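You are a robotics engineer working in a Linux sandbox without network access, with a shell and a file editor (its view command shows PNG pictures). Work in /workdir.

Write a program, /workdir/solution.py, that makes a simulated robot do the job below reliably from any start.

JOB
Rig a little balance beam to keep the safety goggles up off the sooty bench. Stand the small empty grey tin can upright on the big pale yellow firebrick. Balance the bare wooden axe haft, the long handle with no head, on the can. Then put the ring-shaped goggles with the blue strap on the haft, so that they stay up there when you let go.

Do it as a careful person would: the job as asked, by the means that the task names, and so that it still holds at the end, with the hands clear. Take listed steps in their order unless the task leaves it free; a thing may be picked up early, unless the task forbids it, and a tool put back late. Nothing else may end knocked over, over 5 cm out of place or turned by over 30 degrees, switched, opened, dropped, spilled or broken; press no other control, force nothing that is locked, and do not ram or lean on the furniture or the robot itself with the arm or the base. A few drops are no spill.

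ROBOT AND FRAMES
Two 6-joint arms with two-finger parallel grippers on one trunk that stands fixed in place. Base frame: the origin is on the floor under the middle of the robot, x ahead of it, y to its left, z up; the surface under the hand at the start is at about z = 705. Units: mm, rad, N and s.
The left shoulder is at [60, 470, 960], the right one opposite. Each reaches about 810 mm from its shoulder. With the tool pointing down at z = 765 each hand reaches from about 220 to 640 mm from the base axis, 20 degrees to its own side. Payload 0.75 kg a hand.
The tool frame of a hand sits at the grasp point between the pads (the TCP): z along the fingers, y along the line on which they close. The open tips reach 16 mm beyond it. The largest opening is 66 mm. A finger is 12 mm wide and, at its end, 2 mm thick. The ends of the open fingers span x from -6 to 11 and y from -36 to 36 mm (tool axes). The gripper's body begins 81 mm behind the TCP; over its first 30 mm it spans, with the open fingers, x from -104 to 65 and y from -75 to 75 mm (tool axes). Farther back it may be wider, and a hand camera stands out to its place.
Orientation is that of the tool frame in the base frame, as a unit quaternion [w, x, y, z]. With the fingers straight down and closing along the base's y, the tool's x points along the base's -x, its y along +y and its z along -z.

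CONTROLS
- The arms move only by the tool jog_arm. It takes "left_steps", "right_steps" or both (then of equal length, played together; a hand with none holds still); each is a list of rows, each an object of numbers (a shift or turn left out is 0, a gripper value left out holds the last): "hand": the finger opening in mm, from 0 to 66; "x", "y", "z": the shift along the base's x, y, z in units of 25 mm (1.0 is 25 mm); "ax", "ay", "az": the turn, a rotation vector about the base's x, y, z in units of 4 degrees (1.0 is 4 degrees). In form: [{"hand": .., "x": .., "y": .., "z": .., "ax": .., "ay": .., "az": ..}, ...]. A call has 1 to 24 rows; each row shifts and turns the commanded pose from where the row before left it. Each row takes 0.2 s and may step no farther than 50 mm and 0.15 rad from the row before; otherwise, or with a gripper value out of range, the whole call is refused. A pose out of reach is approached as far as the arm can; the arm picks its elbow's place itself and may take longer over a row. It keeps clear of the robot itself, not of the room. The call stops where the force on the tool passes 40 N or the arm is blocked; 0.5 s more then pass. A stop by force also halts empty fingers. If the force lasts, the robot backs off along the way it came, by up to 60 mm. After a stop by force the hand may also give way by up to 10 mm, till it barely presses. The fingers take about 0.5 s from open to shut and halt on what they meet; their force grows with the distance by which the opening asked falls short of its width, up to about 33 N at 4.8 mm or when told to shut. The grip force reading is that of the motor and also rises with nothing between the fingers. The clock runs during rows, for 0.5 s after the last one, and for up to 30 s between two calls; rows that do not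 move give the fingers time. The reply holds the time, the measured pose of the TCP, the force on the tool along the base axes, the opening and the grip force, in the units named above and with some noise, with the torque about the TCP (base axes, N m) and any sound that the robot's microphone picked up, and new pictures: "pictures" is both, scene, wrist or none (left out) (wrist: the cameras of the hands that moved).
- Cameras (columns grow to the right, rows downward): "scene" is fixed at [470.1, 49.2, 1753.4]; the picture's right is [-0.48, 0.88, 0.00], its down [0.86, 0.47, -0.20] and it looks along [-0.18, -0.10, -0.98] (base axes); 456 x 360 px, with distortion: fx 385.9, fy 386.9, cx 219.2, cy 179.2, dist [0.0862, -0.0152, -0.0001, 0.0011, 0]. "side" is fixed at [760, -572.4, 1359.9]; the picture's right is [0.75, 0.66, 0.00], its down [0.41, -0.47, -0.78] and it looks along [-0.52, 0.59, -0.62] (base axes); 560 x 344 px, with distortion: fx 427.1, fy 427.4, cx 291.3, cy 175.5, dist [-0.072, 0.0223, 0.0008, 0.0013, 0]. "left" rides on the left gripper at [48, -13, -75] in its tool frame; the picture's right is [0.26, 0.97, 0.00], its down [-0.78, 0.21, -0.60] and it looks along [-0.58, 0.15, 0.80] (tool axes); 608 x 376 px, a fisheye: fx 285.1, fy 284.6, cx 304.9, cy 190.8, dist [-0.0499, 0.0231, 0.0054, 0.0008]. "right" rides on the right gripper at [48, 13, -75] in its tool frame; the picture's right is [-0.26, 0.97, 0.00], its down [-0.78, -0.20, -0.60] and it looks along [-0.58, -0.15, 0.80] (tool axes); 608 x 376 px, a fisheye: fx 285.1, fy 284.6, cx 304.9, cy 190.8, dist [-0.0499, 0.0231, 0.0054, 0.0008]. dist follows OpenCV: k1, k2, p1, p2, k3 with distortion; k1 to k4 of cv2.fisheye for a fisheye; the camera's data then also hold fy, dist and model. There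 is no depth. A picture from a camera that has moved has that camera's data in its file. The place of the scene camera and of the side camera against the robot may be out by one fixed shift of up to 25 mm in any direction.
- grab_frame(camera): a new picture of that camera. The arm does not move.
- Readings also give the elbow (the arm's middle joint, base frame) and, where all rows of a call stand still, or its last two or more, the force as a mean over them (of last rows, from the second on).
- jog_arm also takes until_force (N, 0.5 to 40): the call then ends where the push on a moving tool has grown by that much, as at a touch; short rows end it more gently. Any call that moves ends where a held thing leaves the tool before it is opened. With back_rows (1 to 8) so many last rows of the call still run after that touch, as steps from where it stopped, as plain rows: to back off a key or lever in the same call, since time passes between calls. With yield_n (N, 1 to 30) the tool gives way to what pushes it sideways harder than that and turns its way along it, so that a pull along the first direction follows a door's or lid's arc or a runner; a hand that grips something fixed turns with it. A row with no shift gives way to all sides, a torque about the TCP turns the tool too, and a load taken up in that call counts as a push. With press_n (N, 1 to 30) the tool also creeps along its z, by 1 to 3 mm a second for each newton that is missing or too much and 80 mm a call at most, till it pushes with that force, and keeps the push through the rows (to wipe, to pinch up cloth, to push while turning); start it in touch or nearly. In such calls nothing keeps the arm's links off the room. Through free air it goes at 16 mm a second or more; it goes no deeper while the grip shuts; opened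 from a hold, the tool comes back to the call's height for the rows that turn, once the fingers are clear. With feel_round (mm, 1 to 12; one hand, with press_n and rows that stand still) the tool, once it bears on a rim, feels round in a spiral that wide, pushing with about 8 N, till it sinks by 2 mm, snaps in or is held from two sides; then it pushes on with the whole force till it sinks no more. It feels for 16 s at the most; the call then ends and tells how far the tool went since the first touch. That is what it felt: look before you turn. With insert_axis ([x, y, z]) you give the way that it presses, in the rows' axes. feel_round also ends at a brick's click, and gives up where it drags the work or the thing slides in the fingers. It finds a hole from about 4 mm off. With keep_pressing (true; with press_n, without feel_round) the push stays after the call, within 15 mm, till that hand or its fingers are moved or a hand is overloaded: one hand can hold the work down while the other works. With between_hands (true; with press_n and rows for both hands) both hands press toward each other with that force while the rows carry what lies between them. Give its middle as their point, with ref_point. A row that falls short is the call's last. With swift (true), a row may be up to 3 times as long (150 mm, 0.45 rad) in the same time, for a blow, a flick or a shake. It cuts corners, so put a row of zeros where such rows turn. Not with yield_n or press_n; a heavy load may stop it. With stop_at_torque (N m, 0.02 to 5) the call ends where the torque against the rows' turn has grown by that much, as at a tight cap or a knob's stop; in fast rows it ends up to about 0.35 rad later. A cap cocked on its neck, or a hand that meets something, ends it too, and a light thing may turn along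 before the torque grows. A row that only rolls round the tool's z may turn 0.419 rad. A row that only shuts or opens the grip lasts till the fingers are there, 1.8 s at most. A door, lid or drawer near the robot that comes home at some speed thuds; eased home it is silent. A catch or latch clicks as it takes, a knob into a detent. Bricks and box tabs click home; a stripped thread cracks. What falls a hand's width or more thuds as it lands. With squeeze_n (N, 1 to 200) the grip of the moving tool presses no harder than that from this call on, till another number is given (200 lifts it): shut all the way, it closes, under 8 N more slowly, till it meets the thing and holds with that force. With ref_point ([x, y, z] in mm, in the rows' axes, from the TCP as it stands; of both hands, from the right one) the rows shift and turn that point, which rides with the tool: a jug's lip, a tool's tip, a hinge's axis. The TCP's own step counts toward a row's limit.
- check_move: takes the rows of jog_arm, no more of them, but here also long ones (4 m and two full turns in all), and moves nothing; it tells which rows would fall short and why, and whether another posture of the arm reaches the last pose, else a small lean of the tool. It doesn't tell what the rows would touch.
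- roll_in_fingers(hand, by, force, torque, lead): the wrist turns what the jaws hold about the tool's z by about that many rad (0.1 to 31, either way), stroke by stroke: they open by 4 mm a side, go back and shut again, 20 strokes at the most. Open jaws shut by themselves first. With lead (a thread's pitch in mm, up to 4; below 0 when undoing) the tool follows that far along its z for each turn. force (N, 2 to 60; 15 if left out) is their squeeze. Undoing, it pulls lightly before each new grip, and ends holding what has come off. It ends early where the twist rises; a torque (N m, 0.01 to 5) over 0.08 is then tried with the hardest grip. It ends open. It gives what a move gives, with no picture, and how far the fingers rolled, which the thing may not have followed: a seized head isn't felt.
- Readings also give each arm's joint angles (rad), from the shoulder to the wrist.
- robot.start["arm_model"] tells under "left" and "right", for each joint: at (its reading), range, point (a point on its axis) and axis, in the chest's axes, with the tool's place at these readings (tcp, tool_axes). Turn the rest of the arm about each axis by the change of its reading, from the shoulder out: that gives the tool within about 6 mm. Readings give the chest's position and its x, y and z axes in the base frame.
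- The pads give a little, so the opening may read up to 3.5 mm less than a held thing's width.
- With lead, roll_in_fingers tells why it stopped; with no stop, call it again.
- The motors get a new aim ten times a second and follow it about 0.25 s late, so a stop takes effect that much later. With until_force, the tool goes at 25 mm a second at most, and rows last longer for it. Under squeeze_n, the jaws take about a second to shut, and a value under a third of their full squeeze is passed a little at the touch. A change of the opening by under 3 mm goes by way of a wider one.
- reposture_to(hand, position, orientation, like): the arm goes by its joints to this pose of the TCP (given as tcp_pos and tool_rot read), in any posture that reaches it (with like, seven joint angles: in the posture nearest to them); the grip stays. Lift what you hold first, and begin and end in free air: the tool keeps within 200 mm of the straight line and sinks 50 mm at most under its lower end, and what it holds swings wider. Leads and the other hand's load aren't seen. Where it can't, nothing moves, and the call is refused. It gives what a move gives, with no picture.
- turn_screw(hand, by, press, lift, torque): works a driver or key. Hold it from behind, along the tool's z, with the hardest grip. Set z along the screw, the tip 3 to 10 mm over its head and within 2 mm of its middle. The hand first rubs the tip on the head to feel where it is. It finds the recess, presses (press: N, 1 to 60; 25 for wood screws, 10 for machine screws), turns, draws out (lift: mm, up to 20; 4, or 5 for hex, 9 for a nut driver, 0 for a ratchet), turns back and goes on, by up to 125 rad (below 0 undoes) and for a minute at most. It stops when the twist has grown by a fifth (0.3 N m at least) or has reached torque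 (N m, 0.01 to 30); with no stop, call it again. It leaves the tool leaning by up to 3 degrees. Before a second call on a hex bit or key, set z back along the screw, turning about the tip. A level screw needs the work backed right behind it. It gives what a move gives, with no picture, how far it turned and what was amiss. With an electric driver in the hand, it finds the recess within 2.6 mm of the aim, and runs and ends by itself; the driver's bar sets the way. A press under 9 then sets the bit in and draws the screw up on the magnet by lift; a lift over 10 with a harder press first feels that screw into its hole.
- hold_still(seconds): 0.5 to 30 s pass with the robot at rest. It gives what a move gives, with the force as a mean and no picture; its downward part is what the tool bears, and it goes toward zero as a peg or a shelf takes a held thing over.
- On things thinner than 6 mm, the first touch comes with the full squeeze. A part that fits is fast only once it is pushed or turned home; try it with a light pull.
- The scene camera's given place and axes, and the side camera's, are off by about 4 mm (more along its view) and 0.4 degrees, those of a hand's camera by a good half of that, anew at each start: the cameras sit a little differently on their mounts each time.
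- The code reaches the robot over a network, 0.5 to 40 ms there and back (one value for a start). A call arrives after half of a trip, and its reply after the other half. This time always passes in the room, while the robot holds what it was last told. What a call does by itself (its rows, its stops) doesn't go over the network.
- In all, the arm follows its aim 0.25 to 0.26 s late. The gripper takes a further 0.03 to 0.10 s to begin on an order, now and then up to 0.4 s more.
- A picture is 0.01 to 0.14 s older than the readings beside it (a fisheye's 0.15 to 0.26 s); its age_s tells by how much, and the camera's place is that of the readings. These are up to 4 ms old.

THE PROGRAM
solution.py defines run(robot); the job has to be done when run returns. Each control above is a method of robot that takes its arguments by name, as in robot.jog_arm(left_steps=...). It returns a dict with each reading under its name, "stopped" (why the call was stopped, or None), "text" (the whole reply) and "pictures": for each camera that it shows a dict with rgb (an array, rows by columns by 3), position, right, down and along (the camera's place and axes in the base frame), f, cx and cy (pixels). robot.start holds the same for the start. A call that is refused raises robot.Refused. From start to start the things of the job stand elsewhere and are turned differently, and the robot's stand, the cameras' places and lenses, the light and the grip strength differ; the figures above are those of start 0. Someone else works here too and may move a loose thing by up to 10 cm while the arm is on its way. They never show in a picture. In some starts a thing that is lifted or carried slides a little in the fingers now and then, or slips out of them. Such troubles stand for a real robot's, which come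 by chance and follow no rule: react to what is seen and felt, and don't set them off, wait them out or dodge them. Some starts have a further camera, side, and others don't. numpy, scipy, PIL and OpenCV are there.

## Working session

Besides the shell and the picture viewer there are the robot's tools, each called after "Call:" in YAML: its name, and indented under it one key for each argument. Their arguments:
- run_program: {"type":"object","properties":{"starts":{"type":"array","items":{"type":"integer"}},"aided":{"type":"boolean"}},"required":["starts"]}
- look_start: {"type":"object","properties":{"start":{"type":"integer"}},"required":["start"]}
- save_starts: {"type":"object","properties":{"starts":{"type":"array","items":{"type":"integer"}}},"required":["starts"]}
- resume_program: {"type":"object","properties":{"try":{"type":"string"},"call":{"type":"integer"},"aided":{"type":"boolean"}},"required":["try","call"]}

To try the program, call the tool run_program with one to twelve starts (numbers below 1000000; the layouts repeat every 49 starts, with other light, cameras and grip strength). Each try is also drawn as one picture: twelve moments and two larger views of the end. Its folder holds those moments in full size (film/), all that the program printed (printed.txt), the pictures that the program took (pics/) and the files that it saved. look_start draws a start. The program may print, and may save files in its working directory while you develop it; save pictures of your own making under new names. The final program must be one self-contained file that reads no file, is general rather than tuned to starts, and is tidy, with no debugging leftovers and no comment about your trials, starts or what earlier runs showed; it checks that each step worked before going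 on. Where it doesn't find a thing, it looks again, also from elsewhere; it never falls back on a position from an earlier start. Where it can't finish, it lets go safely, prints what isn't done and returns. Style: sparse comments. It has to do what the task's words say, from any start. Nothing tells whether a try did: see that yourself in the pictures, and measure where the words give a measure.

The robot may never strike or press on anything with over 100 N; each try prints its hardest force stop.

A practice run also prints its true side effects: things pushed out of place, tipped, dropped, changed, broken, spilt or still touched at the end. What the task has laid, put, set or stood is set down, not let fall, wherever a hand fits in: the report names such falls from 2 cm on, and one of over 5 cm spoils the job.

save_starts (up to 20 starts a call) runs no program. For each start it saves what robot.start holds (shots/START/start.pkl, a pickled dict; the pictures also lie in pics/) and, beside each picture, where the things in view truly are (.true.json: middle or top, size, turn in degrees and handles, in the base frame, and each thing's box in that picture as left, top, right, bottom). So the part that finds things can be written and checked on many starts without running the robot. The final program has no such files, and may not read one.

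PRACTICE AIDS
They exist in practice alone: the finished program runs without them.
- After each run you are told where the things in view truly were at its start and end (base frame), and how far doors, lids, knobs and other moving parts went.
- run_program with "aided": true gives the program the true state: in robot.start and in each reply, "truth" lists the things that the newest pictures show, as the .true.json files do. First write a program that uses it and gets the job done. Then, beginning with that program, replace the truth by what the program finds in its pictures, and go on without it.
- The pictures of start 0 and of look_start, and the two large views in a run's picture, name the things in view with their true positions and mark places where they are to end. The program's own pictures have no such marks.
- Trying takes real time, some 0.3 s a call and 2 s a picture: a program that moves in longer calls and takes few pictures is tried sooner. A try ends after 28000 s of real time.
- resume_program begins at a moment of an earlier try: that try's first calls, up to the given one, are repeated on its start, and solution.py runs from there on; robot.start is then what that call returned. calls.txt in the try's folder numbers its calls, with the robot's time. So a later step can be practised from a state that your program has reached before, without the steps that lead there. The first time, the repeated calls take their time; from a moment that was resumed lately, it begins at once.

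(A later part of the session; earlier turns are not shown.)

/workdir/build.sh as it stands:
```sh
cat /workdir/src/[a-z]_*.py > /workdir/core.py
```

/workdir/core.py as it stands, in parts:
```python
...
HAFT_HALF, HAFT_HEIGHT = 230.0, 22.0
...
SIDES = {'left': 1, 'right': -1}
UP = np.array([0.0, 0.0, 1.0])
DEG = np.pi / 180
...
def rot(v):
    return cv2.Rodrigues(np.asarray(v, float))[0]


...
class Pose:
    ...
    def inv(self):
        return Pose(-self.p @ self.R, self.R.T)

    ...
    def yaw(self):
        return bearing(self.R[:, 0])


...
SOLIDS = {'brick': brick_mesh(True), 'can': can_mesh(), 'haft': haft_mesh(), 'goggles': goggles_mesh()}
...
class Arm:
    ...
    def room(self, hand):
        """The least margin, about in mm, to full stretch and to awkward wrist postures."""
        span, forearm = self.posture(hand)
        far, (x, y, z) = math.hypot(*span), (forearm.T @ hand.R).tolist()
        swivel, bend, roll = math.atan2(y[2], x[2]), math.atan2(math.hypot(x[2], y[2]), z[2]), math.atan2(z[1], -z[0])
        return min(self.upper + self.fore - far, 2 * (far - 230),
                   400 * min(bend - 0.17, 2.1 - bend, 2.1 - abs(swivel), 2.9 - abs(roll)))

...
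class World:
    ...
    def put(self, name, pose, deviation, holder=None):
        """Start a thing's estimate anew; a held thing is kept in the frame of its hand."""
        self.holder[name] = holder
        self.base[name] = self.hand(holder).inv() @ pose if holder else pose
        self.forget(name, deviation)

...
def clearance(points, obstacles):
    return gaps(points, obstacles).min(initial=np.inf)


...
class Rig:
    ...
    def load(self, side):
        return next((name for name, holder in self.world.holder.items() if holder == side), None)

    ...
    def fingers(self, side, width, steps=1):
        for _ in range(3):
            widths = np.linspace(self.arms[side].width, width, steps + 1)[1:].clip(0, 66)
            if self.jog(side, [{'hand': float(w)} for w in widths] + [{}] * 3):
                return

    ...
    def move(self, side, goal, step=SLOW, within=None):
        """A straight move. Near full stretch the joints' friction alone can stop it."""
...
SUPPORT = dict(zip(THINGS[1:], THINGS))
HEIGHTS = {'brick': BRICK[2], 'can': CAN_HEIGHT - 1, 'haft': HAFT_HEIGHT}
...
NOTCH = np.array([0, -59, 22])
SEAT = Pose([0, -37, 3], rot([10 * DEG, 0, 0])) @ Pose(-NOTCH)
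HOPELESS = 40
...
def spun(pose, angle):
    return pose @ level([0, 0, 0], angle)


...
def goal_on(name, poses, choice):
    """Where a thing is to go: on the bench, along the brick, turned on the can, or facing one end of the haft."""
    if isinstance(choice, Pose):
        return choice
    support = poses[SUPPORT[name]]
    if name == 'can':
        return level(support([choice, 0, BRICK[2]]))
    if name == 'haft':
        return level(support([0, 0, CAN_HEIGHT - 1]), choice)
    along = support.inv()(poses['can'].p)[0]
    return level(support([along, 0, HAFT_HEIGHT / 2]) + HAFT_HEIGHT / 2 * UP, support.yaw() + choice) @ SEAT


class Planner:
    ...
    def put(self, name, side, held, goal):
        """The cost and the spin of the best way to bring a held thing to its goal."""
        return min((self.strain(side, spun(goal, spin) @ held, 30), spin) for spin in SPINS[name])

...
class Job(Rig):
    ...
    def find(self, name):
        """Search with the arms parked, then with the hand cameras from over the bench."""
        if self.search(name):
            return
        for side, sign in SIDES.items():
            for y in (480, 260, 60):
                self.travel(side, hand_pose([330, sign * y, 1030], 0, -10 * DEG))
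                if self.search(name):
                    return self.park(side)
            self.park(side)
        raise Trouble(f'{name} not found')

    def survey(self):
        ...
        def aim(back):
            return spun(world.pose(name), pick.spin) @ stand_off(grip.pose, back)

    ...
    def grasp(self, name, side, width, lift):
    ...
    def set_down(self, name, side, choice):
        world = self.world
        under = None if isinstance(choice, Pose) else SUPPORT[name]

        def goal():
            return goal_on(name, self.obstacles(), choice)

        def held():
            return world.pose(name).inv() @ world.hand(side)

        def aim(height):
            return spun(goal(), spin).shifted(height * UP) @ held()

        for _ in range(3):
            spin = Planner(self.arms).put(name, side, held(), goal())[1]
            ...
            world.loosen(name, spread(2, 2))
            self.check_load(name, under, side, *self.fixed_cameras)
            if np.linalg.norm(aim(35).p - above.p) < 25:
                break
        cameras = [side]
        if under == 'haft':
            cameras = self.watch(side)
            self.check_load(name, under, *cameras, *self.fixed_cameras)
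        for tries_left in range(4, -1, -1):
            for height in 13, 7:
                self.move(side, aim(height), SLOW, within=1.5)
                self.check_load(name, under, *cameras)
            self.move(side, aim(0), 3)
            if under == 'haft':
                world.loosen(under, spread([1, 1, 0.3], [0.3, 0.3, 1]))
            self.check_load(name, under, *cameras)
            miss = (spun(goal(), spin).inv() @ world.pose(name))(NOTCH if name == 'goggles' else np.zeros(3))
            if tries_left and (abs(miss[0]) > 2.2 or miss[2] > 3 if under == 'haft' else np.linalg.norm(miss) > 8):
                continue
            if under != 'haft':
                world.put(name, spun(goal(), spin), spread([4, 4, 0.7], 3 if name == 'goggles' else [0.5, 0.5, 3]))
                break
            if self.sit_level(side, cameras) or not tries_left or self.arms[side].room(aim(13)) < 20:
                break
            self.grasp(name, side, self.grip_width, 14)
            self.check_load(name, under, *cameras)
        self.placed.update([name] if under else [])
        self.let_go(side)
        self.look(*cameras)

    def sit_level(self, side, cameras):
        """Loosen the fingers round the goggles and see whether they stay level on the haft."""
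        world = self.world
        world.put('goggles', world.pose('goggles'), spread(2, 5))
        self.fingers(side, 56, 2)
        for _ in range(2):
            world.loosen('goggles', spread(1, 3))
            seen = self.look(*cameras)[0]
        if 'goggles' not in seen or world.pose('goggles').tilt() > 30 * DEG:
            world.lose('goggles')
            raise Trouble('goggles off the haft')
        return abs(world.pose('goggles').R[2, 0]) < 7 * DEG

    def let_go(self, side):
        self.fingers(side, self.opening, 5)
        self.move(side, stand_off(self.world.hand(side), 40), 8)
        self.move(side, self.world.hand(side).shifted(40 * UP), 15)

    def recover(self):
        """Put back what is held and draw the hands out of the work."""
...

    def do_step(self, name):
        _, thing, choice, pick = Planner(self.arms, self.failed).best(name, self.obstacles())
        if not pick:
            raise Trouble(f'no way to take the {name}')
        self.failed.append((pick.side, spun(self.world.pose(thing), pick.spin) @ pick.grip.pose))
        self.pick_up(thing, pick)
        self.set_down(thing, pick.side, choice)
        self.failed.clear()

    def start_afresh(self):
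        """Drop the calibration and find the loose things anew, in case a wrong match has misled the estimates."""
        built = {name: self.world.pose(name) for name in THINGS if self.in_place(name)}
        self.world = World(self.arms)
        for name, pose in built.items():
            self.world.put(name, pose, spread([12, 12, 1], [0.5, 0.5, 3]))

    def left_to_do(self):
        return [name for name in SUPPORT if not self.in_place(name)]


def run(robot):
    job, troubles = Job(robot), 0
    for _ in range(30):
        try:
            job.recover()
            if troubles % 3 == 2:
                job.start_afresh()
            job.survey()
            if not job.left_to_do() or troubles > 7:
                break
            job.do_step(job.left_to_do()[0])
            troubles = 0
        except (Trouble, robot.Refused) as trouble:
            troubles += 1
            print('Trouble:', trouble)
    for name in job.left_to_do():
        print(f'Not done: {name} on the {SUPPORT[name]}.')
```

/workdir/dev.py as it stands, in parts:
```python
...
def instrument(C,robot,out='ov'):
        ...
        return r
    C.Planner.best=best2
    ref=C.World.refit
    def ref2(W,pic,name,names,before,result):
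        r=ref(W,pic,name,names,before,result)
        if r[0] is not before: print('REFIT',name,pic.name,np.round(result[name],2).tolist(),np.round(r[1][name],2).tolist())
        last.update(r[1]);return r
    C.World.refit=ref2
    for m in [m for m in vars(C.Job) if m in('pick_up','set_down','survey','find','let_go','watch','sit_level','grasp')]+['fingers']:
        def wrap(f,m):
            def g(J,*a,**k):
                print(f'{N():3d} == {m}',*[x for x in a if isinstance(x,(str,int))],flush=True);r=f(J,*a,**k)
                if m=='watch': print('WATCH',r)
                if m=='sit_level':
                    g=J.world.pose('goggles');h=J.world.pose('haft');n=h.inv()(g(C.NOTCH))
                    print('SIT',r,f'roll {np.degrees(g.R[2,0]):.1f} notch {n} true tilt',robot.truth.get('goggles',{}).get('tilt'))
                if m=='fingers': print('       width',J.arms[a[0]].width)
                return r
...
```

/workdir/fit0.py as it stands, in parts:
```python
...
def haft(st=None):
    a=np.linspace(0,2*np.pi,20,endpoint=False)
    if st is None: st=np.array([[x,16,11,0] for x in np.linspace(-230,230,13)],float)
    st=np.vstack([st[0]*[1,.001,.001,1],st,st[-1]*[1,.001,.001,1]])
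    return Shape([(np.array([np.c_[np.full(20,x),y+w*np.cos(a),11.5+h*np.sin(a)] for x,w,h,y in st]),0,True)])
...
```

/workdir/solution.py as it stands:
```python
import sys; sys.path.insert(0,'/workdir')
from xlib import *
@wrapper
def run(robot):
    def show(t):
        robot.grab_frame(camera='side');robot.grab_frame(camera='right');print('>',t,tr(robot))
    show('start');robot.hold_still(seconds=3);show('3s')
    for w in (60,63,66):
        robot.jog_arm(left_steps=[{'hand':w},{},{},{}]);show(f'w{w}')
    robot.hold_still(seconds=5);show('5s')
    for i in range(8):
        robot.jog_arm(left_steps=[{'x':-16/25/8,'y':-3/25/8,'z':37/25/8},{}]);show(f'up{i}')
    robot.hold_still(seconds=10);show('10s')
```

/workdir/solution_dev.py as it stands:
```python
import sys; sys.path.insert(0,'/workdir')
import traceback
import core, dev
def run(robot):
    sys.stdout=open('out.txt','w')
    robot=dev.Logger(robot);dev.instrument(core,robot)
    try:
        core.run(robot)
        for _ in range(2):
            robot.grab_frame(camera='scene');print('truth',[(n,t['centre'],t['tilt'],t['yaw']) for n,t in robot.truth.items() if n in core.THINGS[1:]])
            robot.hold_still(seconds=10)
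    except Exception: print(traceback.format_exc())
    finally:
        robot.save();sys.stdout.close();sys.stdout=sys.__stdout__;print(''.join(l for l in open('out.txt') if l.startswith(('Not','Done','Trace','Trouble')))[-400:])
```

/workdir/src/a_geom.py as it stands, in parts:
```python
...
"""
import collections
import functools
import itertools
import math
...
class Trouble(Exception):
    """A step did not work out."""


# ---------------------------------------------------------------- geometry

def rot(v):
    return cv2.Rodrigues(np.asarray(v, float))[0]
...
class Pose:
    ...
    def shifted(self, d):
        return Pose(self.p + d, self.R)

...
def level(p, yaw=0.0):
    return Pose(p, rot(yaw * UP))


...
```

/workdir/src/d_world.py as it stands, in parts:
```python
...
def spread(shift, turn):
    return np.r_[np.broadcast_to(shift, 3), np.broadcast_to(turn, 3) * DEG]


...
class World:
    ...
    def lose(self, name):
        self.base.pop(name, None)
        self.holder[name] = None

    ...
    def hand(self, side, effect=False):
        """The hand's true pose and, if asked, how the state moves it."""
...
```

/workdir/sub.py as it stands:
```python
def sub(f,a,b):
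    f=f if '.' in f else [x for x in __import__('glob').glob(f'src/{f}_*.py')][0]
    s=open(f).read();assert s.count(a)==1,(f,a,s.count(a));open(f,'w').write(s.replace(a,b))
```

```bash
cd /workdir; cat > t20.py <<'E'
import pickle,sys,glob,re,numpy as np
for d in sorted(glob.glob(f'runs/{sys.argv[1]}*')):
    try: L=pickle.load(open(d+'/log.pkl','rb'))
    except Exception: continue
    txt=open(d+'/out.txt').read()
    for m in re.finditer(r'(\d+) == sit_level.*?SIT (\w+) roll (\S+)',txt,re.S):
        n=int(m[1]);o=''
        for k in (n,n+4):
            T={}
            for e in L[:k+1]:
                for t in e[2].get('truth') or []: T[t['name'].split()[-1]]=t
            g,h,c=T['goggles'],T['haft'],T['can'];a=np.radians(h['yaw']);dd=np.array(g['centre'])-h['centre'];u=np.array([np.cos(a),np.sin(a),0]);u*=np.sign(u@dd)
            v=np.cross([0,0,1],u);dc=np.array(c['centre'])-h['centre']
            o+=f" | along {dd@u:.0f} lat {dd@v:4.1f} z {g['centre'][2]:.0f} t{g['tilt']} dyaw {(g['yaw']-h['yaw'])%180-90:.0f}"
        print(d[9:],m[2],m[3],o,f'can {dc@u:.0f} {dc@v:.0f} hyaw',round(np.degrees(np.arctan2(u[1],u[0]))),h['yaw'])
E
python3 t20.py 018; python3 t20.py 017; cat shots/0/pics/*scene.true.json 2>/dev/null | head -c 1500 || ls shots/0
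```

```text
start10 True -3.8  | along 12 lat  0.2 z 942 t11 dyaw 1 | along 13 lat -0.6 z 937 t8 dyaw 1 can -6 1 hyaw -126 54.0
start11 True -1.0  | along 18 lat -1.8 z 941 t10 dyaw 0 | along 19 lat -1.2 z 937 t7 dyaw 0 can -1 1 hyaw -125 -125.0
start15 True -0.8  | along 21 lat -2.0 z 942 t11 dyaw 1 | along 22 lat -0.6 z 937 t7 dyaw 1 can 1 -3 hyaw -122 -122.0
start16 False -10.6  | along 18 lat -1.8 z 941 t11 dyaw 1 | along 18 lat -9.8 z 936 t13 dyaw -1 can -1 0 hyaw -118 62.0
start17 True 1.3  | along 17 lat -0.3 z 942 t11 dyaw 0 | along 18 lat  0.4 z 937 t7 dyaw 0 can -1 -1 hyaw -44 136.0
start18 True 3.5  | along 18 lat  0.2 z 942 t11 dyaw 0 | along 20 lat  2.1 z 937 t8 dyaw -1 can -1 -0 hyaw -120 -120.0
start2 True -0.7  | along 19 lat -1.3 z 941 t10 dyaw 2 | along 21 lat -0.7 z 937 t7 dyaw 1 can -1 -0 hyaw -117 -117.0
start43 False -12.0  | along 15 lat -2.9 z 944 t10 dyaw 1 | along 15 lat -11.2 z 935 t14 dyaw 0 can -0 2 hyaw -75 -75.0
start5 True -0.9  | along 19 lat -0.6 z 941 t10 dyaw 2 | along 20 lat -1.4 z 937 t7 dyaw 1 can -1 -1 hyaw -127 -127.0
start6 True -0.5  | along 18 lat -2.5 z 941 t10 dyaw 1 | along 18 lat -1.2 z 937 t7 dyaw 0 can -1 2 hyaw -120 -120.0
start8 True 2.0  | along 16 lat -0.3 z 940 t10 dyaw 0 | along 16 lat  1.1 z 937 t7 dyaw 0 can -2 2 hyaw -44 -44.0
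start14 True 2.4  | along 18 lat -0.8 z 941 t10 dyaw 1 | along 19 lat  1.9 z 937 t7 dyaw 1 can -1 -1 hyaw -121 -121.0
start23 True 4.0  | along 26 lat -0.2 z 941 t11 dyaw 0 | along 29 lat  2.1 z 937 t8 dyaw -1 can 8 2 hyaw -119 -119.0
start3 True 0.5  | along 15 lat -1.5 z 941 t10 dyaw 1 | along 16 lat  0.6 z 937 t7 dyaw 1 can -3 3 hyaw -42 -42.0
start7 True 0.8  | along 18 lat -0.8 z 941 t10 dyaw 0 | along 20 lat  0.2 z 937 t7 dyaw 1 can -1 -1 hyaw -121 -121.0
{"time_s": 0.0, "things": [{"name": "tin water can", "centre": [393.0, -308.0, 765.0], "size": [90.0, 90.0, 120.0], "yaw": -74.0, "tilt": 0, "foot_top_z": [705.0, 825.0], "box": [90, 144, 138, 182]}, {"name": "yellow firebrick", "centre": [486.0, -65.0, 737.0], "size": [230.0, 114.0, 64.0], "yaw": -76.0, "tilt": 0, "foot_top_z": [705.0, 769.0], "box": [127, 204, 228, 273]}, {"name": "hickory axe haft", "centre": [347.0, 172.0, 716.0], "size": [460.0, 35.0, 23.0], "yaw": 95.0, "tilt": 5, "foot_top_z": [703.0, 729.0], "box": [203, 195, 372, 278]}, {"name": "safety goggles", "centre": [506.0, 234.0, 742.0], "size": [164.0, 159.0, 76.0], "yaw": -88.0, "tilt": 1, "foot_top_z": [704.0, 781.0], "box": [245, 270, 318, 342]}]}
```

```bash
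cd /workdir; grep -l "slipped" runs/*/out.txt; for f in $(grep -l "slipped" runs/*/out.txt | tail -4); do echo "## $f"; grep -B7 -m1 "slipped" $f | cut -c1-150; done; python3 - <<'E'
import pickle
L=pickle.load(open('runs/018_start17/log.pkl','rb'))
for i,e in enumerate(L):
    if e[2].get('stopped'): print(i,e[2]['text'][:900]);print(len(e[1].get('left_steps',e[1].get('right_steps'))))
E
```

```text
runs/012_start0/out.txt
runs/012_start9/out.txt
runs/018_start17/out.txt
## runs/012_start0/out.txt
 27   right b0:0.00 c109:1.00 h0:0.00 g0:0.00   b[ 3  1 -1] c*[ 3 -1  1]t1/1 h[ 2 14  1]t1/5 g[4 0 0]t0/1
 28 r n5 to [ 356 -292  838] miss [-1.1 -0.3 -2.7] [-0.1 -0.1  0. ] F[  0  -2 -11] w4.3 play[ 6 20  9  3  5  3]
 29   right b0:0.00 c106:0.99 h0:0.00 g0:0.00   b[ 3  1 -1] c*[3 0 1]t1/1 h[ 2 14  1]t1/5 g[4 0 0]t0/1
 30   scene b139:1.00 c42:1.00 h192:0.92 g206:0.86   b[ 3  0 -1] c*[3 0 0]t1/1 h[ 2 13  1]t1/5 g[5 0 0]t0/1
 31   side  b152:0.99 c92:0.98 h133:0.92 g199:0.93   b[ 3  0 -1] c*[3 0 0]t1/1 h[ 2 13  1]t1/5 g[5 0 0]t1/1
 31 == set_down can right
 32 r n25 to [437   5 911] miss [ 75.3 291.7   4.6] [-0.8  0.6 -2.7] F[13  6 -4] w0.3 play[ 6 20  9  3  5  3]
Trouble: the can slipped out of the fingers
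## runs/012_start9/out.txt
 94   right b0:0.00 c68:0.92 h24:0.61 g0:0.00   b[ 1 -3  0] c*[ 1 -2  1]t0/1 h[ 2 -3  2]t2/5 g[ 2 -2  0]t0/1
 95 r n5 to [ 468 -393  841] miss [0.5 0.2 2.1] [-0.2 -0.3  0. ] F[-1  1 -9] w5.0 play[ 3 16  6  3  2  3]
 96   right b0:0.00 c66:0.94 h23:0.67 g0:0.00   b[ 1 -3  0] c*[ 0 -1  0]t0/1 h[ 2 -3  2]t2/5 g[ 2 -2  0]t0/1
 97   scene b122:1.00 c39:0.97 h171:1.00 g182:0.78   b[ 1 -3  0] c*[ 0 -2  0]t0/1 h[ 2 -3  2]t2/5 g[ 2 -2  0]t0/1
 98   side  b154:1.00 c67:1.00 h204:0.96 g185:0.93   b[ 1 -3  0] c*[ 0 -2  0]t0/1 h[ 2 -3  2]t2/5 g[ 2 -2  0]t0/1
 98 == set_down can right
 99 r n30 to [546 -28 914] miss [ 74.5 359.9  -0.6] [ 0.   0.  -8.6] F[8 3 1] w0.2 play[ 3 16  6  3  2  3]
Trouble: the can slipped out of the fingers
## runs/018_start17/out.txt
 77   left  b0:0.00 c0:0.00 h70:0.98 g0:0.00   b[3 1 0] c[2 1 0]t0/0 h*[2 0 0]t0/5 g[4 1 0]t0/1
 78 l n5 to [342 127 751] miss [ 2.1 -1.7  5. ] [-0.4 -0.4  0.4] F[  9 -10 -15] w28.7 play[ 2 20  9  4  4  3]
 79   left  b0:0.00 c0:0.00 h69:0.99 g0:0.00   b[3 1 0] c[2 1 0]t0/0 h*[2 0 0]t0/4 g[4 1 0]t0/1
 80   scene b111:0.99 c64:0.89 h83:1.00 g193:0.80   b[2 1 0] c[2 1 0]t0/0 h*[2 1 0]t0/4 g[4 1 0]t0/1
 81   side  b91:1.00 c62:0.98 h104:1.00 g187:0.93   b[2 1 0] c[1 1 0]t0/0 h*[2 1 1]t0/4 g[3 1 0]t0/1
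 81 == set_down haft left
 82 l n30 to [494  50 944] miss [147.8 -73.1  63.2] [ 0.9  1.4 50.6] F[ 3 -3  6] w0.0 play[ 2 20  9  4  4  3]
Trouble: haft slipped out of the fingers
82 time: 90.6
left_tcp_pos: [343.4, 123.8, 881.1]
left_tool_rot: [0.152, 0.729, 0.65, -0.152]
left_contact_force: [3.2, -2.6, 5.6]
left_moment: [0.13, 0.17, -0.14]
left_grip_width: 0.0
left_grasp_force: 17.3
left_joint angles: [0.738, 0.286, 0.0, 1.881, 0.496, 0.756, -1.276]
left_elbow: [166.0, 377.1, 1232.4]
right_tcp_pos: [301.6, -485.2, 1106.0]
right_tool_rot: [0.019, 0.024, 0.999, -0.014]
right_contact_force: [-1.9, 0.6, -1.2]
right_moment: [-0.02, -0.25, -0.01]
right_grip_width: 42.5
right_grasp_force: 0.1
right_joint angles: [-0.042, -0.4, 0.0, 1.817, -0.026, 1.688, 0.002]
right_elbow: [0.0, -467.5, 1262.6]
left joints allow a turn about the tool's z of: [1.745, -4.189]
chest position: [-0.0, 0.2, 959.9]
chest axes: [[1.0, 0.0, 0.0], [0.0, 1.0, 0.0], [0.0, 0.0, 1.0]]
stopped in row 10 (left hand): the held thing left the tool; the commanded pose is now the measured one
24
```

```bash
cd /workdir; cat > e1.py <<'E'
from sub import sub
sub('f',"SEAT = Pose([0, -37, 3], rot","SEAT = Pose([-1, -37, 4], rot")
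sub('f',"""    along = support.inv()(poses['can'].p)[0]
    return level(support([along, 0, HAFT_HEIGHT / 2]) + HAFT_HEIGHT / 2 * UP, support.yaw() + choice) @ SEAT
""","""    x, y, _ = support([support.inv()(poses['can'].p)[0], 0, HAFT_HEIGHT / 2])
    return level([x, y, poses['can'].p[2] + HEIGHTS['can'] + HAFT_HEIGHT], support.yaw() + choice) @ SEAT
""")
sub('g',"""        under = None if isinstance(choice, Pose) else SUPPORT[name]

        def goal():
            return goal_on(name, self.obstacles(), choice)
""","""        under, trim = None if isinstance(choice, Pose) else SUPPORT[name], 0

        def goal():
            pose = goal_on(name, self.obstacles(), choice)
            return pose @ Pose(NOTCH + [1.2 * trim, 0, 0], rot([0, 2 * DEG * trim, 0])) @ Pose(-NOTCH)
""")
sub('g',"""            miss = (spun(goal(), spin).inv() @ world.pose(name))(NOTCH if name == 'goggles' else np.zeros(3))
            if tries_left and (abs(miss[0]) > 2.2 or miss[2] > 3 if under == 'haft' else np.linalg.norm(miss) > 8):
                continue
            if under != 'haft':
                world.put(name, spun(goal(), spin), spread([4, 4, 0.7], 3 if name == 'goggles' else [0.5, 0.5, 3]))
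                break
            if self.sit_level(side, cameras) or not tries_left or self.arms[side].room(aim(13)) < 20:
                break
            self.grasp(name, side, self.grip_width, 14)
""","""            if under != 'haft':
                if tries_left and np.linalg.norm(miss()) > 8:
                    continue
                world.put(name, spun(goal(), spin), spread([4, 4, 0.7], 3 if name == 'goggles' else [0.5, 0.5, 3]))
                break
            if miss()[2] > 2:
                self.move(side, aim(-1), 3)
            if tries_left > 2 and abs(miss()[0]) > 1.8:
                continue
            roll = self.loosen_grip(side, cameras)
            if abs(roll) < 7 * DEG or not tries_left or self.arms[side].room(aim(13)) < 20:
                break
            trim += np.sign(roll)
            self.grasp(name, side, self.grip_width, 14)
""")
sub('g',"""        for _ in range(3):
            spin = Planner""","""        def miss():
            spot = NOTCH if name == 'goggles' else np.zeros(3)
            return (spun(goal(), spin).inv() @ world.pose(name))(spot) - spot

        for _ in range(3):
            spin = Planner""")
sub('g',"for tries_left in range(4, -1, -1):","for tries_left in range(5, -1, -1):")
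sub('g',"""    def sit_level(self, side, cameras):
        \"\"\"Loosen the fingers round the goggles and see whether they stay level on the haft.\"\"\"""",
"""    def loosen_grip(self, side, cameras):
        \"\"\"Loosen the fingers round the goggles. Gives how far they then roll on the haft.\"\"\"""")
sub('g',"return abs(world.pose('goggles').R[2, 0]) < 7 * DEG","return world.pose('goggles').R[2, 0]")
sub('g',"raise Trouble(f'{name} not found')","raise NotFound(f'{name} not found')")
sub('a','''    """A step did not work out."""
''','''    """A step did not work out."""


class NotFound(Trouble):
    """A thing is nowhere to be seen."""
''')
sub('g',"""    job, troubles = Job(robot), 0
    for _ in range(30):
        try:
            job.recover()
            if troubles % 3 == 2:
                job.start_afresh()
            job.survey()
            if not job.left_to_do() or troubles > 7:
                break
            job.do_step(job.left_to_do()[0])
            troubles = 0
        except (Trouble, robot.Refused) as trouble:
            troubles += 1
            print('Trouble:', trouble)
""","""    job, troubles = Job(robot), 0
    for _ in range(30):
        try:
            job.recover()
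            if troubles % 3 == 2:
                job.start_afresh()
            job.survey()
            if not job.left_to_do() or troubles > 7:
                break
            job.do_step(job.left_to_do()[0])
            troubles = 0
        except (Trouble, robot.Refused) as trouble:
            print('Trouble:', trouble)
            troubles += 5 if isinstance(trouble, NotFound) else 1
            if troubles > 9:
                break
    for side in SIDES:
        job.abandon(side)
""")
sub('g',"""    def do_step(self, name):""","""    def abandon(self, side):
        \"\"\"Lower what the hand still holds onto whatever lies below, and let go.\"\"\"
        name = self.load(side)
        if name:
            with contextlib.suppress(Trouble, self.robot.Refused):
                points, obstacles = self.world.pose(name)(SOLIDS[name].points), self.obstacles()
                drop = next((d for d in range(0, 400, 3) if clearance(points - d * UP, obstacles) < 2), 0)
                self.move(side, self.world.hand(side).shifted(-drop * UP), 10)
                self.world.lose(name)
                self.let_go(side)

    def do_step(self, name):""")
sub('a',"import collections\n","import collections\nimport contextlib\n")
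s=open('dev.py').read().replace("'sit_level'","'loosen_grip'").replace("print('SIT',r,","print('SIT',abs(r)<0.122,");open('dev.py','w').write(s)
s=open('t20.py').read().replace("== sit_level","== loosen_grip");open('t20.py','w').write(s)
E
python3 e1.py; sh build.sh; cp solution_dev.py solution.py; export OMP_NUM_THREADS=1 OPENBLAS_NUM_THREADS=1; timeout 500 python3 mock.py 0 2 2>&1 | tail -8
```

```text
0 2 2 |c r l25 o42 2 3 2 |g l l0 o66 2 4 2 |h l l40 o56 3 3 2 |g l l30 o66 2 5 2 2 W2 180 2 2 rows 710 13s
1 2 2 |c r l30 o42 2 3 2 |h r l30 o56 2 4 2 |g l l40 o66 2 4 2 2 W2 180 2 2 rows 550 7s
```

Call:
run_program:
  starts: [0,9,19,20,21,22,25,26,28,29,30,47]
  aided: true

```text
start 0: the program ran to its end; ended at 296 s after 226 calls; force stops 0; side effects: none; picture: runs/019_start0/film.png
truly, at the start (base frame, mm): tin water can middle [393.0, -308.0, 765.0], turned -74.0 degrees; yellow firebrick middle [486.0, -65.0, 737.0], turned -76.0 degrees; hickory axe haft middle [347.0, 172.0, 716.0], turned 95.0 degrees; safety goggles middle [506.0, 234.0, 742.0], turned -88.0 degrees
truly, at the end (base frame, mm): tin water can middle [473.0, -11.0, 829.0], turned -73.0 degrees; yellow firebrick middle [486.0, -65.0, 737.0], turned -76.0 degrees; hickory axe haft middle [475.0, -12.0, 899.0], turned 98.0 degrees; safety goggles middle [478.0, -29.0, 937.0], turned -170.0 degrees; vice jaw middle [202.0, 690.0, 775.0], slid to 0.0 (shut 0.0, open 80.0); outside callipers middle [428.0, 618.0, 709.0], turned 90.0 degrees; beeswax tin middle [380.0, -670.0, 716.0], turned -90.0 degrees; calliper leg middle [450.0, 586.0, 707.0], turned to 0.0 degrees (shut 0.0, open 60.0); vice screw bar middle [127.0, 690.0, 751.0], turned to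 0.0 degrees (shut 0.0, open 200.0)
truly, parts that move: vice jaw slides from 0 (shut) to 80 (open) mm: 0 at the start, 0 to 0 on the way, 0 at the end; calliper leg turns from 0 (shut) to 60 (open) degrees: 0 at the start, 0 to 0 on the way, 0 at the end; vice screw bar turns from 0 (shut) to 200 (open) degrees: 0 at the start, 0 to 0 on the way, 0 at the end; bench grinder switch turns from -7 (shut) to 7 (open) degrees: -7 at the start, -7 to -7 on the way, -7 at the end; bench grinder wheels turns from 0 (shut) to 180 (open) degrees: 0 at the start, 0 to 0 on the way, 0 at the end

start 9: the program ran to its end; ended at 457 s after 326 calls; force stops 0; side effects: none; picture: runs/019_start9/film.png
truly, at the start (base frame, mm): tin water can middle [436.0, -363.0, 765.0], turned -137.0 degrees; yellow firebrick middle [518.0, -18.0, 737.0], turned -93.0 degrees; hickory axe haft middle [372.0, 251.0, 716.0], turned 91.0 degrees; safety goggles middle [502.0, 241.0, 742.0], turned -8.0 degrees; centre punch middle [635.0, 50.0, 711.0], turned 0.0 degrees; cross-pein hammer middle [665.0, 340.0, 721.0], turned -90.0 degrees; round hot punch middle [680.0, 15.0, 714.0], turned 0.0 degrees
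truly, at the end (base frame, mm): tin water can middle [520.0, 10.0, 829.0], turned -151.0 degrees; yellow firebrick middle [518.0, -18.0, 737.0], turned -93.0 degrees; hickory axe haft middle [521.0, 11.0, 899.0], turned -119.0 degrees; safety goggles middle [509.0, -7.0, 937.0], turned 151.0 degrees; beeswax tin middle [380.0, -620.0, 716.0], turned -90.0 degrees; vice jaw middle [202.0, 740.0, 775.0], slid to 0.0 (shut 0.0, open 80.0); outside callipers middle [428.0, 668.0, 709.0], turned 90.0 degrees; calliper leg middle [450.0, 636.0, 707.0], turned to 0.0 degrees (shut 0.0, open 60.0)
truly, parts that move: vice jaw slides from 0 (shut) to 80 (open) mm: 0 at the start, 0 to 0 on the way, 0 at the end; calliper leg turns from 0 (shut) to 60 (open) degrees: 0 at the start, 0 to 0 on the way, 0 at the end; forge door turns from 0 (shut) to 100 (open) degrees: 0 at the start, 0 to 0 on the way, 0 at the end; bench grinder switch turns from -7 (shut) to 7 (open) degrees: -7 at the start, -7 to -7 on the way, -7 at the end
Trouble: haft slipped out of the fingers
Trouble: haft slipped out of the fingers

start 19: the program ran to its end; ended at 270 s after 216 calls; force stops 0; side effects: none; picture: runs/019_start19/film.png
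truly, at the start (base frame, mm): tin water can middle [541.0, -321.0, 765.0], turned 149.0 degrees; yellow firebrick middle [561.0, -80.0, 737.0], turned -90.0 degrees; hickory axe haft middle [364.0, -312.0, 716.0], turned -83.0 degrees; safety goggles middle [493.0, 276.0, 742.0], turned 126.0 degrees
truly, at the end (base frame, mm): tin water can middle [560.0, -54.0, 829.0], turned 150.0 degrees; yellow firebrick middle [561.0, -80.0, 737.0], turned -90.0 degrees; hickory axe haft middle [559.0, -55.0, 899.0], turned -120.0 degrees; safety goggles middle [550.0, -73.0, 937.0], turned 151.0 degrees; vice jaw middle [252.0, 690.0, 775.0], slid to 0.0 (shut 0.0, open 80.0); vice screw bar middle [177.0, 690.0, 751.0], turned to 0.0 degrees (shut 0.0, open 200.0); beeswax tin middle [430.0, -670.0, 716.0], turned -90.0 degrees
truly, parts that move: vice jaw slides from 0 (shut) to 80 (open) mm: 0 at the start, 0 to 0 on the way, 0 at the end; vice screw bar turns from 0 (shut) to 200 (open) degrees: 0 at the start, 0 to 0 on the way, 0 at the end; calliper leg turns from 0 (shut) to 60 (open) degrees: 0 at the start, 0 to 0 on the way, 0 at the end; forge door turns from 0 (shut) to 100 (open) degrees: 0 at the start, 0 to 0 on the way, 0 at the end
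Trouble: can moved

start 20: the program ran to its end; ended at 245 s after 190 calls; force stops 0; side effects: none; picture: runs/019_start20/film.png
truly, at the start (base frame, mm): tin water can middle [537.0, -200.0, 765.0], turned 52.0 degrees; yellow firebrick middle [546.0, 61.0, 737.0], turned -100.0 degrees; hickory axe haft middle [366.0, -134.0, 716.0], turned -93.0 degrees; safety goggles middle [448.0, 389.0, 742.0], turned 101.0 degrees; cross-pein hammer middle [715.0, 390.0, 721.0], turned -90.0 degrees; centre punch middle [685.0, 100.0, 711.0], turned 0.0 degrees
truly, at the end (base frame, mm): tin water can middle [537.0, 6.0, 829.0], turned 113.0 degrees; yellow firebrick middle [546.0, 61.0, 737.0], turned -100.0 degrees; hickory axe haft middle [536.0, 5.0, 899.0], turned -129.0 degrees; safety goggles middle [526.0, -11.0, 937.0], turned 143.0 degrees; beeswax tin middle [430.0, -570.0, 716.0], turned -90.0 degrees; wax brush middle [422.0, -666.0, 711.0], turned -5.0 degrees; vice jaw middle [252.0, 790.0, 775.0], slid to 0.0 (shut 0.0, open 80.0)
truly, parts that move: vice jaw slides from 0 (shut) to 80 (open) mm: 0 at the start, 0 to 0 on the way, 0 at the end; calliper leg turns from 0 (shut) to 60 (open) degrees: 0 at the start, 0 to 0 on the way, 0 at the end
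Trouble: can moved

start 21: the program ran to its end; ended at 232 s after 176 calls; force stops 0; side effects: none; picture: runs/019_start21/film.png
truly, at the start (base frame, mm): tin water can middle [463.0, -359.0, 765.0], turned 88.0 degrees; yellow firebrick middle [499.0, -78.0, 737.0], turned 95.0 degrees; hickory axe haft middle [331.0, -268.0, 716.0], turned -83.0 degrees; safety goggles middle [428.0, 255.0, 742.0], turned -117.0 degrees; centre punch middle [635.0, 0.0, 711.0], turned 0.0 degrees; cross-pein hammer middle [665.0, 290.0, 721.0], turned -90.0 degrees; round hot punch middle [680.0, -35.0, 714.0], turned 0.0 degrees
truly, at the end (base frame, mm): tin water can middle [499.0, -77.0, 829.0], turned -35.0 degrees; yellow firebrick middle [499.0, -78.0, 737.0], turned 95.0 degrees; hickory axe haft middle [499.0, -77.0, 899.0], turned -120.0 degrees; safety goggles middle [490.0, -94.0, 937.0], turned 151.0 degrees; vice jaw middle [202.0, 690.0, 775.0], slid to 0.0 (shut 0.0, open 80.0); beeswax tin middle [380.0, -670.0, 716.0], turned -90.0 degrees; outside callipers middle [428.0, 618.0, 709.0], turned 90.0 degrees; calliper leg middle [450.0, 586.0, 707.0], turned to 0.0 degrees (shut 0.0, open 60.0); vice screw bar middle [127.0, 690.0, 751.0], turned to 0.0 degrees (shut 0.0, open 200.0)
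truly, parts that move: vice jaw slides from 0 (shut) to 80 (open) mm: 0 at the start, 0 to 0 on the way, 0 at the end; calliper leg turns from 0 (shut) to 60 (open) degrees: 0 at the start, 0 to 0 on the way, 0 at the end; vice screw bar turns from 0 (shut) to 200 (open) degrees: 0 at the start, 0 to 0 on the way, 0 at the end; forge door turns from 0 (shut) to 100 (open) degrees: 0 at the start, 0 to 0 on the way, 0 at the end

start 22: the program ran to its end; ended at 237 s after 185 calls; force stops 0; side effects: none; picture: runs/019_start22/film.png
truly, at the start (base frame, mm): tin water can middle [449.0, -283.0, 765.0], turned 52.0 degrees; yellow firebrick middle [471.0, -4.0, 737.0], turned -109.0 degrees; hickory axe haft middle [332.0, 189.0, 716.0], turned 91.0 degrees; safety goggles middle [489.0, 377.0, 742.0], turned -104.0 degrees; ball-pein hammer middle [650.0, -217.0, 717.0], turned 90.0 degrees
truly, at the end (base frame, mm): tin water can middle [482.0, 23.0, 829.0], turned -42.0 degrees; yellow firebrick middle [471.0, -4.0, 737.0], turned -109.0 degrees; hickory axe haft middle [483.0, 23.0, 899.0], turned 113.0 degrees; safety goggles middle [491.0, 11.0, 937.0], turned -157.0 degrees; beeswax tin middle [380.0, -570.0, 716.0], turned -90.0 degrees; wax brush middle [372.0, -666.0, 711.0], turned -5.0 degrees
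truly, parts that move: vice jaw slides from 0 (shut) to 80 (open) mm: 0 at the start, 0 to 0 on the way, 0 at the end; forge door turns from 0 (shut) to 100 (open) degrees: 0 at the start, 0 to 0 on the way, 0 at the end; calliper leg turns from 0 (shut) to 60 (open) degrees: 0 at the start, 0 to 0 on the way, 0 at the end

start 25: the program ran to its end; ended at 399 s after 307 calls; force stops 0; side effects: none; picture: runs/019_start25/film.png
truly, at the start (base frame, mm): tin water can middle [518.0, -127.0, 765.0], turned 13.0 degrees; yellow firebrick middle [503.0, 79.0, 737.0], turned 112.0 degrees; hickory axe haft middle [333.0, -87.0, 716.0], turned -101.0 degrees; safety goggles middle [446.0, 351.0, 742.0], turned 159.0 degrees; ball-pein hammer middle [650.0, -217.0, 717.0], turned 90.0 degrees
truly, at the end (base frame, mm): tin water can middle [502.0, 79.0, 829.0], turned 5.0 degrees; yellow firebrick middle [503.0, 79.0, 737.0], turned 112.0 degrees; hickory axe haft middle [503.0, 79.0, 899.0], turned -60.0 degrees; safety goggles middle [516.0, 64.0, 937.0], turned -148.0 degrees; beeswax tin middle [380.0, -570.0, 716.0], turned -90.0 degrees; wax brush middle [372.0, -666.0, 711.0], turned -5.0 degrees; vice jaw middle [202.0, 790.0, 775.0], slid to 0.0 (shut 0.0, open 80.0)
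truly, parts that move: vice jaw slides from 0 (shut) to 80 (open) mm: 0 at the start, 0 to 0 on the way, 0 at the end; calliper leg turns from 0 (shut) to 60 (open) degrees: 0 at the start, 0 to 0 on the way, 0 at the end
Trouble: can moved
Trouble: haft slipped out of the fingers
Trouble: haft slipped out of the fingers

start 26: the program ran to its end; ended at 266 s after 202 calls; force stops 0; side effects: none; picture: runs/019_start26/film.png
truly, at the start (base frame, mm): tin water can middle [508.0, -377.0, 765.0], turned -62.0 degrees; yellow firebrick middle [519.0, 97.0, 737.0], turned -96.0 degrees; hickory axe haft middle [328.0, -124.0, 716.0], turned -105.0 degrees; safety goggles middle [392.0, 371.0, 742.0], turned 4.0 degrees; ball-pein hammer middle [650.0, -267.0, 717.0], turned 90.0 degrees; lid middle [755.0, -310.0, 781.0], turned -90.0 degrees; bottom fuller middle [750.0, -200.0, 749.0], turned -90.0 degrees; borax tub middle [755.0, -310.0, 744.0], turned -90.0 degrees
truly, at the end (base frame, mm): tin water can middle [519.0, 74.0, 829.0], turned 62.0 degrees; yellow firebrick middle [519.0, 97.0, 737.0], turned -96.0 degrees; hickory axe haft middle [518.0, 79.0, 899.0], turned -86.0 degrees; safety goggles middle [521.0, 55.0, 937.0], turned -176.0 degrees; beeswax tin middle [380.0, -620.0, 716.0], turned -90.0 degrees; vice jaw middle [202.0, 740.0, 775.0], slid to 0.0 (shut 0.0, open 80.0); outside callipers middle [428.0, 668.0, 709.0], turned 90.0 degrees
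truly, parts that move: vice jaw slides from 0 (shut) to 80 (open) mm: 0 at the start, 0 to 0 on the way, 0 at the end; calliper leg turns from 0 (shut) to 60 (open) degrees: 0 at the start, 0 to 0 on the way, 0 at the end; forge door turns from 0 (shut) to 100 (open) degrees: 0 at the start, 0 to 0 on the way, 0 at the end
Trouble: goggles moved

start 28: the program ran to its end; ended at 226 s after 183 calls; force stops 0; side effects: none; picture: runs/019_start28/film.png
truly, at the start (base frame, mm): tin water can middle [513.0, -283.0, 765.0], turned 31.0 degrees; yellow firebrick middle [503.0, 29.0, 737.0], turned -88.0 degrees; hickory axe haft middle [374.0, -190.0, 716.0], turned -81.0 degrees; safety goggles middle [387.0, 294.0, 742.0], turned -151.0 degrees; centre punch middle [635.0, 50.0, 711.0], turned 0.0 degrees; cross-pein hammer middle [665.0, 340.0, 721.0], turned -90.0 degrees
truly, at the end (base frame, mm): tin water can middle [504.0, 1.0, 829.0], turned -39.0 degrees; yellow firebrick middle [503.0, 29.0, 737.0], turned -88.0 degrees; hickory axe haft middle [504.0, -1.0, 899.0], turned -113.0 degrees; safety goggles middle [497.0, -18.0, 937.0], turned 158.0 degrees; beeswax tin middle [380.0, -620.0, 716.0], turned -90.0 degrees; vice jaw middle [202.0, 740.0, 775.0], slid to 0.0 (shut 0.0, open 80.0); outside callipers middle [428.0, 668.0, 709.0], turned 90.0 degrees; calliper leg middle [450.0, 636.0, 707.0], turned to 0.0 degrees (shut 0.0, open 60.0)
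truly, parts that move: vice jaw slides from 0 (shut) to 80 (open) mm: 0 at the start, 0 to 0 on the way, 0 at the end; calliper leg turns from 0 (shut) to 60 (open) degrees: 0 at the start, 0 to 0 on the way, 0 at the end; forge door turns from 0 (shut) to 100 (open) degrees: 0 at the start, 0 to 0 on the way, 0 at the end

start 29: the program ran to its end; ended at 227 s after 176 calls; force stops 0; side effects: none; picture: runs/019_start29/film.png
truly, at the start (base frame, mm): tin water can middle [475.0, -336.0, 765.0], turned -174.0 degrees; yellow firebrick middle [500.0, -50.0, 737.0], turned -90.0 degrees; hickory axe haft middle [372.0, -256.0, 716.0], turned -89.0 degrees; safety goggles middle [464.0, 205.0, 742.0], turned 129.0 degrees; centre punch middle [635.0, 0.0, 711.0], turned 0.0 degrees; cross-pein hammer middle [665.0, 290.0, 721.0], turned -90.0 degrees; round hot punch middle [680.0, -35.0, 714.0], turned 0.0 degrees; beeswax tin middle [380.0, -670.0, 716.0], turned -90.0 degrees; ball-pein hammer middle [650.0, -317.0, 717.0], turned 90.0 degrees
truly, at the end (base frame, mm): tin water can middle [501.0, -53.0, 829.0], turned -63.0 degrees; yellow firebrick middle [500.0, -50.0, 737.0], turned -90.0 degrees; hickory axe haft middle [502.0, -52.0, 899.0], turned -120.0 degrees; safety goggles middle [493.0, -71.0, 937.0], turned 151.0 degrees; vice jaw middle [202.0, 690.0, 775.0], slid to 0.0 (shut 0.0, open 80.0); beeswax tin middle [380.0, -670.0, 716.0], turned -90.0 degrees; outside callipers middle [428.0, 619.0, 709.0], turned 90.0 degrees; calliper leg middle [450.0, 586.0, 707.0], turned to 0.0 degrees (shut 0.0, open 60.0); vice screw bar middle [127.0, 690.0, 751.0], turned to 0.0 degrees (shut 0.0, open 200.0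)
truly, parts that move: vice jaw slides from 0 (shut) to 80 (open) mm: 0 at the start, 0 to 0 on the way, 0 at the end; calliper leg turns from 0 (shut) to 60 (open) degrees: 0 at the start, 0 to 0 on the way, 0 at the end; vice screw bar turns from 0 (shut) to 200 (open) degrees: 0 at the start, 0 to 0 on the way, 0 at the end; forge door turns from 0 (shut) to 100 (open) degrees: 0 at the start, 0 to 0 on the way, 0 at the end

start 30: the program ran to its end; ended at 240 s after 177 calls; force stops 0; side effects: none; picture: runs/019_start30/film.png
truly, at the start (base frame, mm): tin water can middle [504.0, -362.0, 765.0], turned -59.0 degrees; yellow firebrick middle [486.0, -125.0, 737.0], turned 96.0 degrees; hickory axe haft middle [371.0, -280.0, 716.0], turned -90.0 degrees; safety goggles middle [410.0, 233.0, 742.0], turned -111.0 degrees; centre punch middle [635.0, 0.0, 711.0], turned 0.0 degrees; cross-pein hammer middle [665.0, 290.0, 721.0], turned -90.0 degrees; round hot punch middle [680.0, -35.0, 714.0], turned 0.0 degrees
truly, at the end (base frame, mm): tin water can middle [485.0, -99.0, 829.0], turned 129.0 degrees; yellow firebrick middle [486.0, -125.0, 737.0], turned 96.0 degrees; hickory axe haft middle [483.0, -99.0, 899.0], turned -119.0 degrees; safety goggles middle [475.0, -117.0, 937.0], turned 151.0 degrees; vice jaw middle [202.0, 690.0, 775.0], slid to 0.0 (shut 0.0, open 80.0); beeswax tin middle [380.0, -670.0, 716.0], turned -90.0 degrees; outside callipers middle [428.0, 618.0, 709.0], turned 90.0 degrees; calliper leg middle [450.0, 586.0, 707.0], turned to 0.0 degrees (shut 0.0, open 60.0); vice screw bar middle [127.0, 690.0, 751.0], turned to 0.0 degrees (shut 0.0, open 200.0)
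truly, parts that move: vice jaw slides from 0 (shut) to 80 (open) mm: 0 at the start, 0 to 0 on the way, 0 at the end; calliper leg turns from 0 (shut) to 60 (open) degrees: 0 at the start, 0 to 0 on the way, 0 at the end; vice screw bar turns from 0 (shut) to 200 (open) degrees: 0 at the start, 0 to 0 on the way, 0 at the end; forge door turns from 0 (shut) to 100 (open) degrees: 0 at the start, 0 to 0 on the way, 0 at the end

start 47: the program ran to its end; ended at 600 s after 415 calls; force stops 0; side effects: goggles on the floor; picture: runs/019_start47/film.png
truly, at the start (base frame, mm): tin water can middle [538.0, -340.0, 765.0], turned 80.0 degrees; yellow firebrick middle [539.0, 16.0, 737.0], turned 74.0 degrees; hickory axe haft middle [396.0, 242.0, 716.0], turned 87.0 degrees; safety goggles middle [540.0, 260.0, 742.0], turned 1.0 degrees
truly, at the end (base frame, mm): tin water can middle [550.0, 47.0, 829.0], turned -172.0 degrees; yellow firebrick middle [539.0, 16.0, 737.0], turned 74.0 degrees; hickory axe haft middle [547.0, 49.0, 899.0], turned -69.0 degrees; safety goggles middle [410.0, 266.0, 37.0], turned -97.0 degrees; vice jaw middle [252.0, 740.0, 775.0], slid to 0.0 (shut 0.0, open 80.0); beeswax tin middle [430.0, -620.0, 716.0], turned -90.0 degrees; vice screw bar middle [177.0, 740.0, 751.0], turned to 0.0 degrees (shut 0.0, open 200.0)
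truly, parts that move: vice jaw slides from 0 (shut) to 80 (open) mm: 0 at the start, 0 to 0 on the way, 0 at the end; vice screw bar turns from 0 (shut) to 200 (open) degrees: 0 at the start, 0 to 0 on the way, 0 at the end; forge door turns from 0 (shut) to 100 (open) degrees: 0 at the start, 0 to 0 on the way, 0 at the end; calliper leg turns from 0 (shut) to 60 (open) degrees: 0 at the start, 0 to 0 on the way, 0 at the end
Trouble: goggles not found
Trouble: goggles not found
Not done: goggles on the haft.
```

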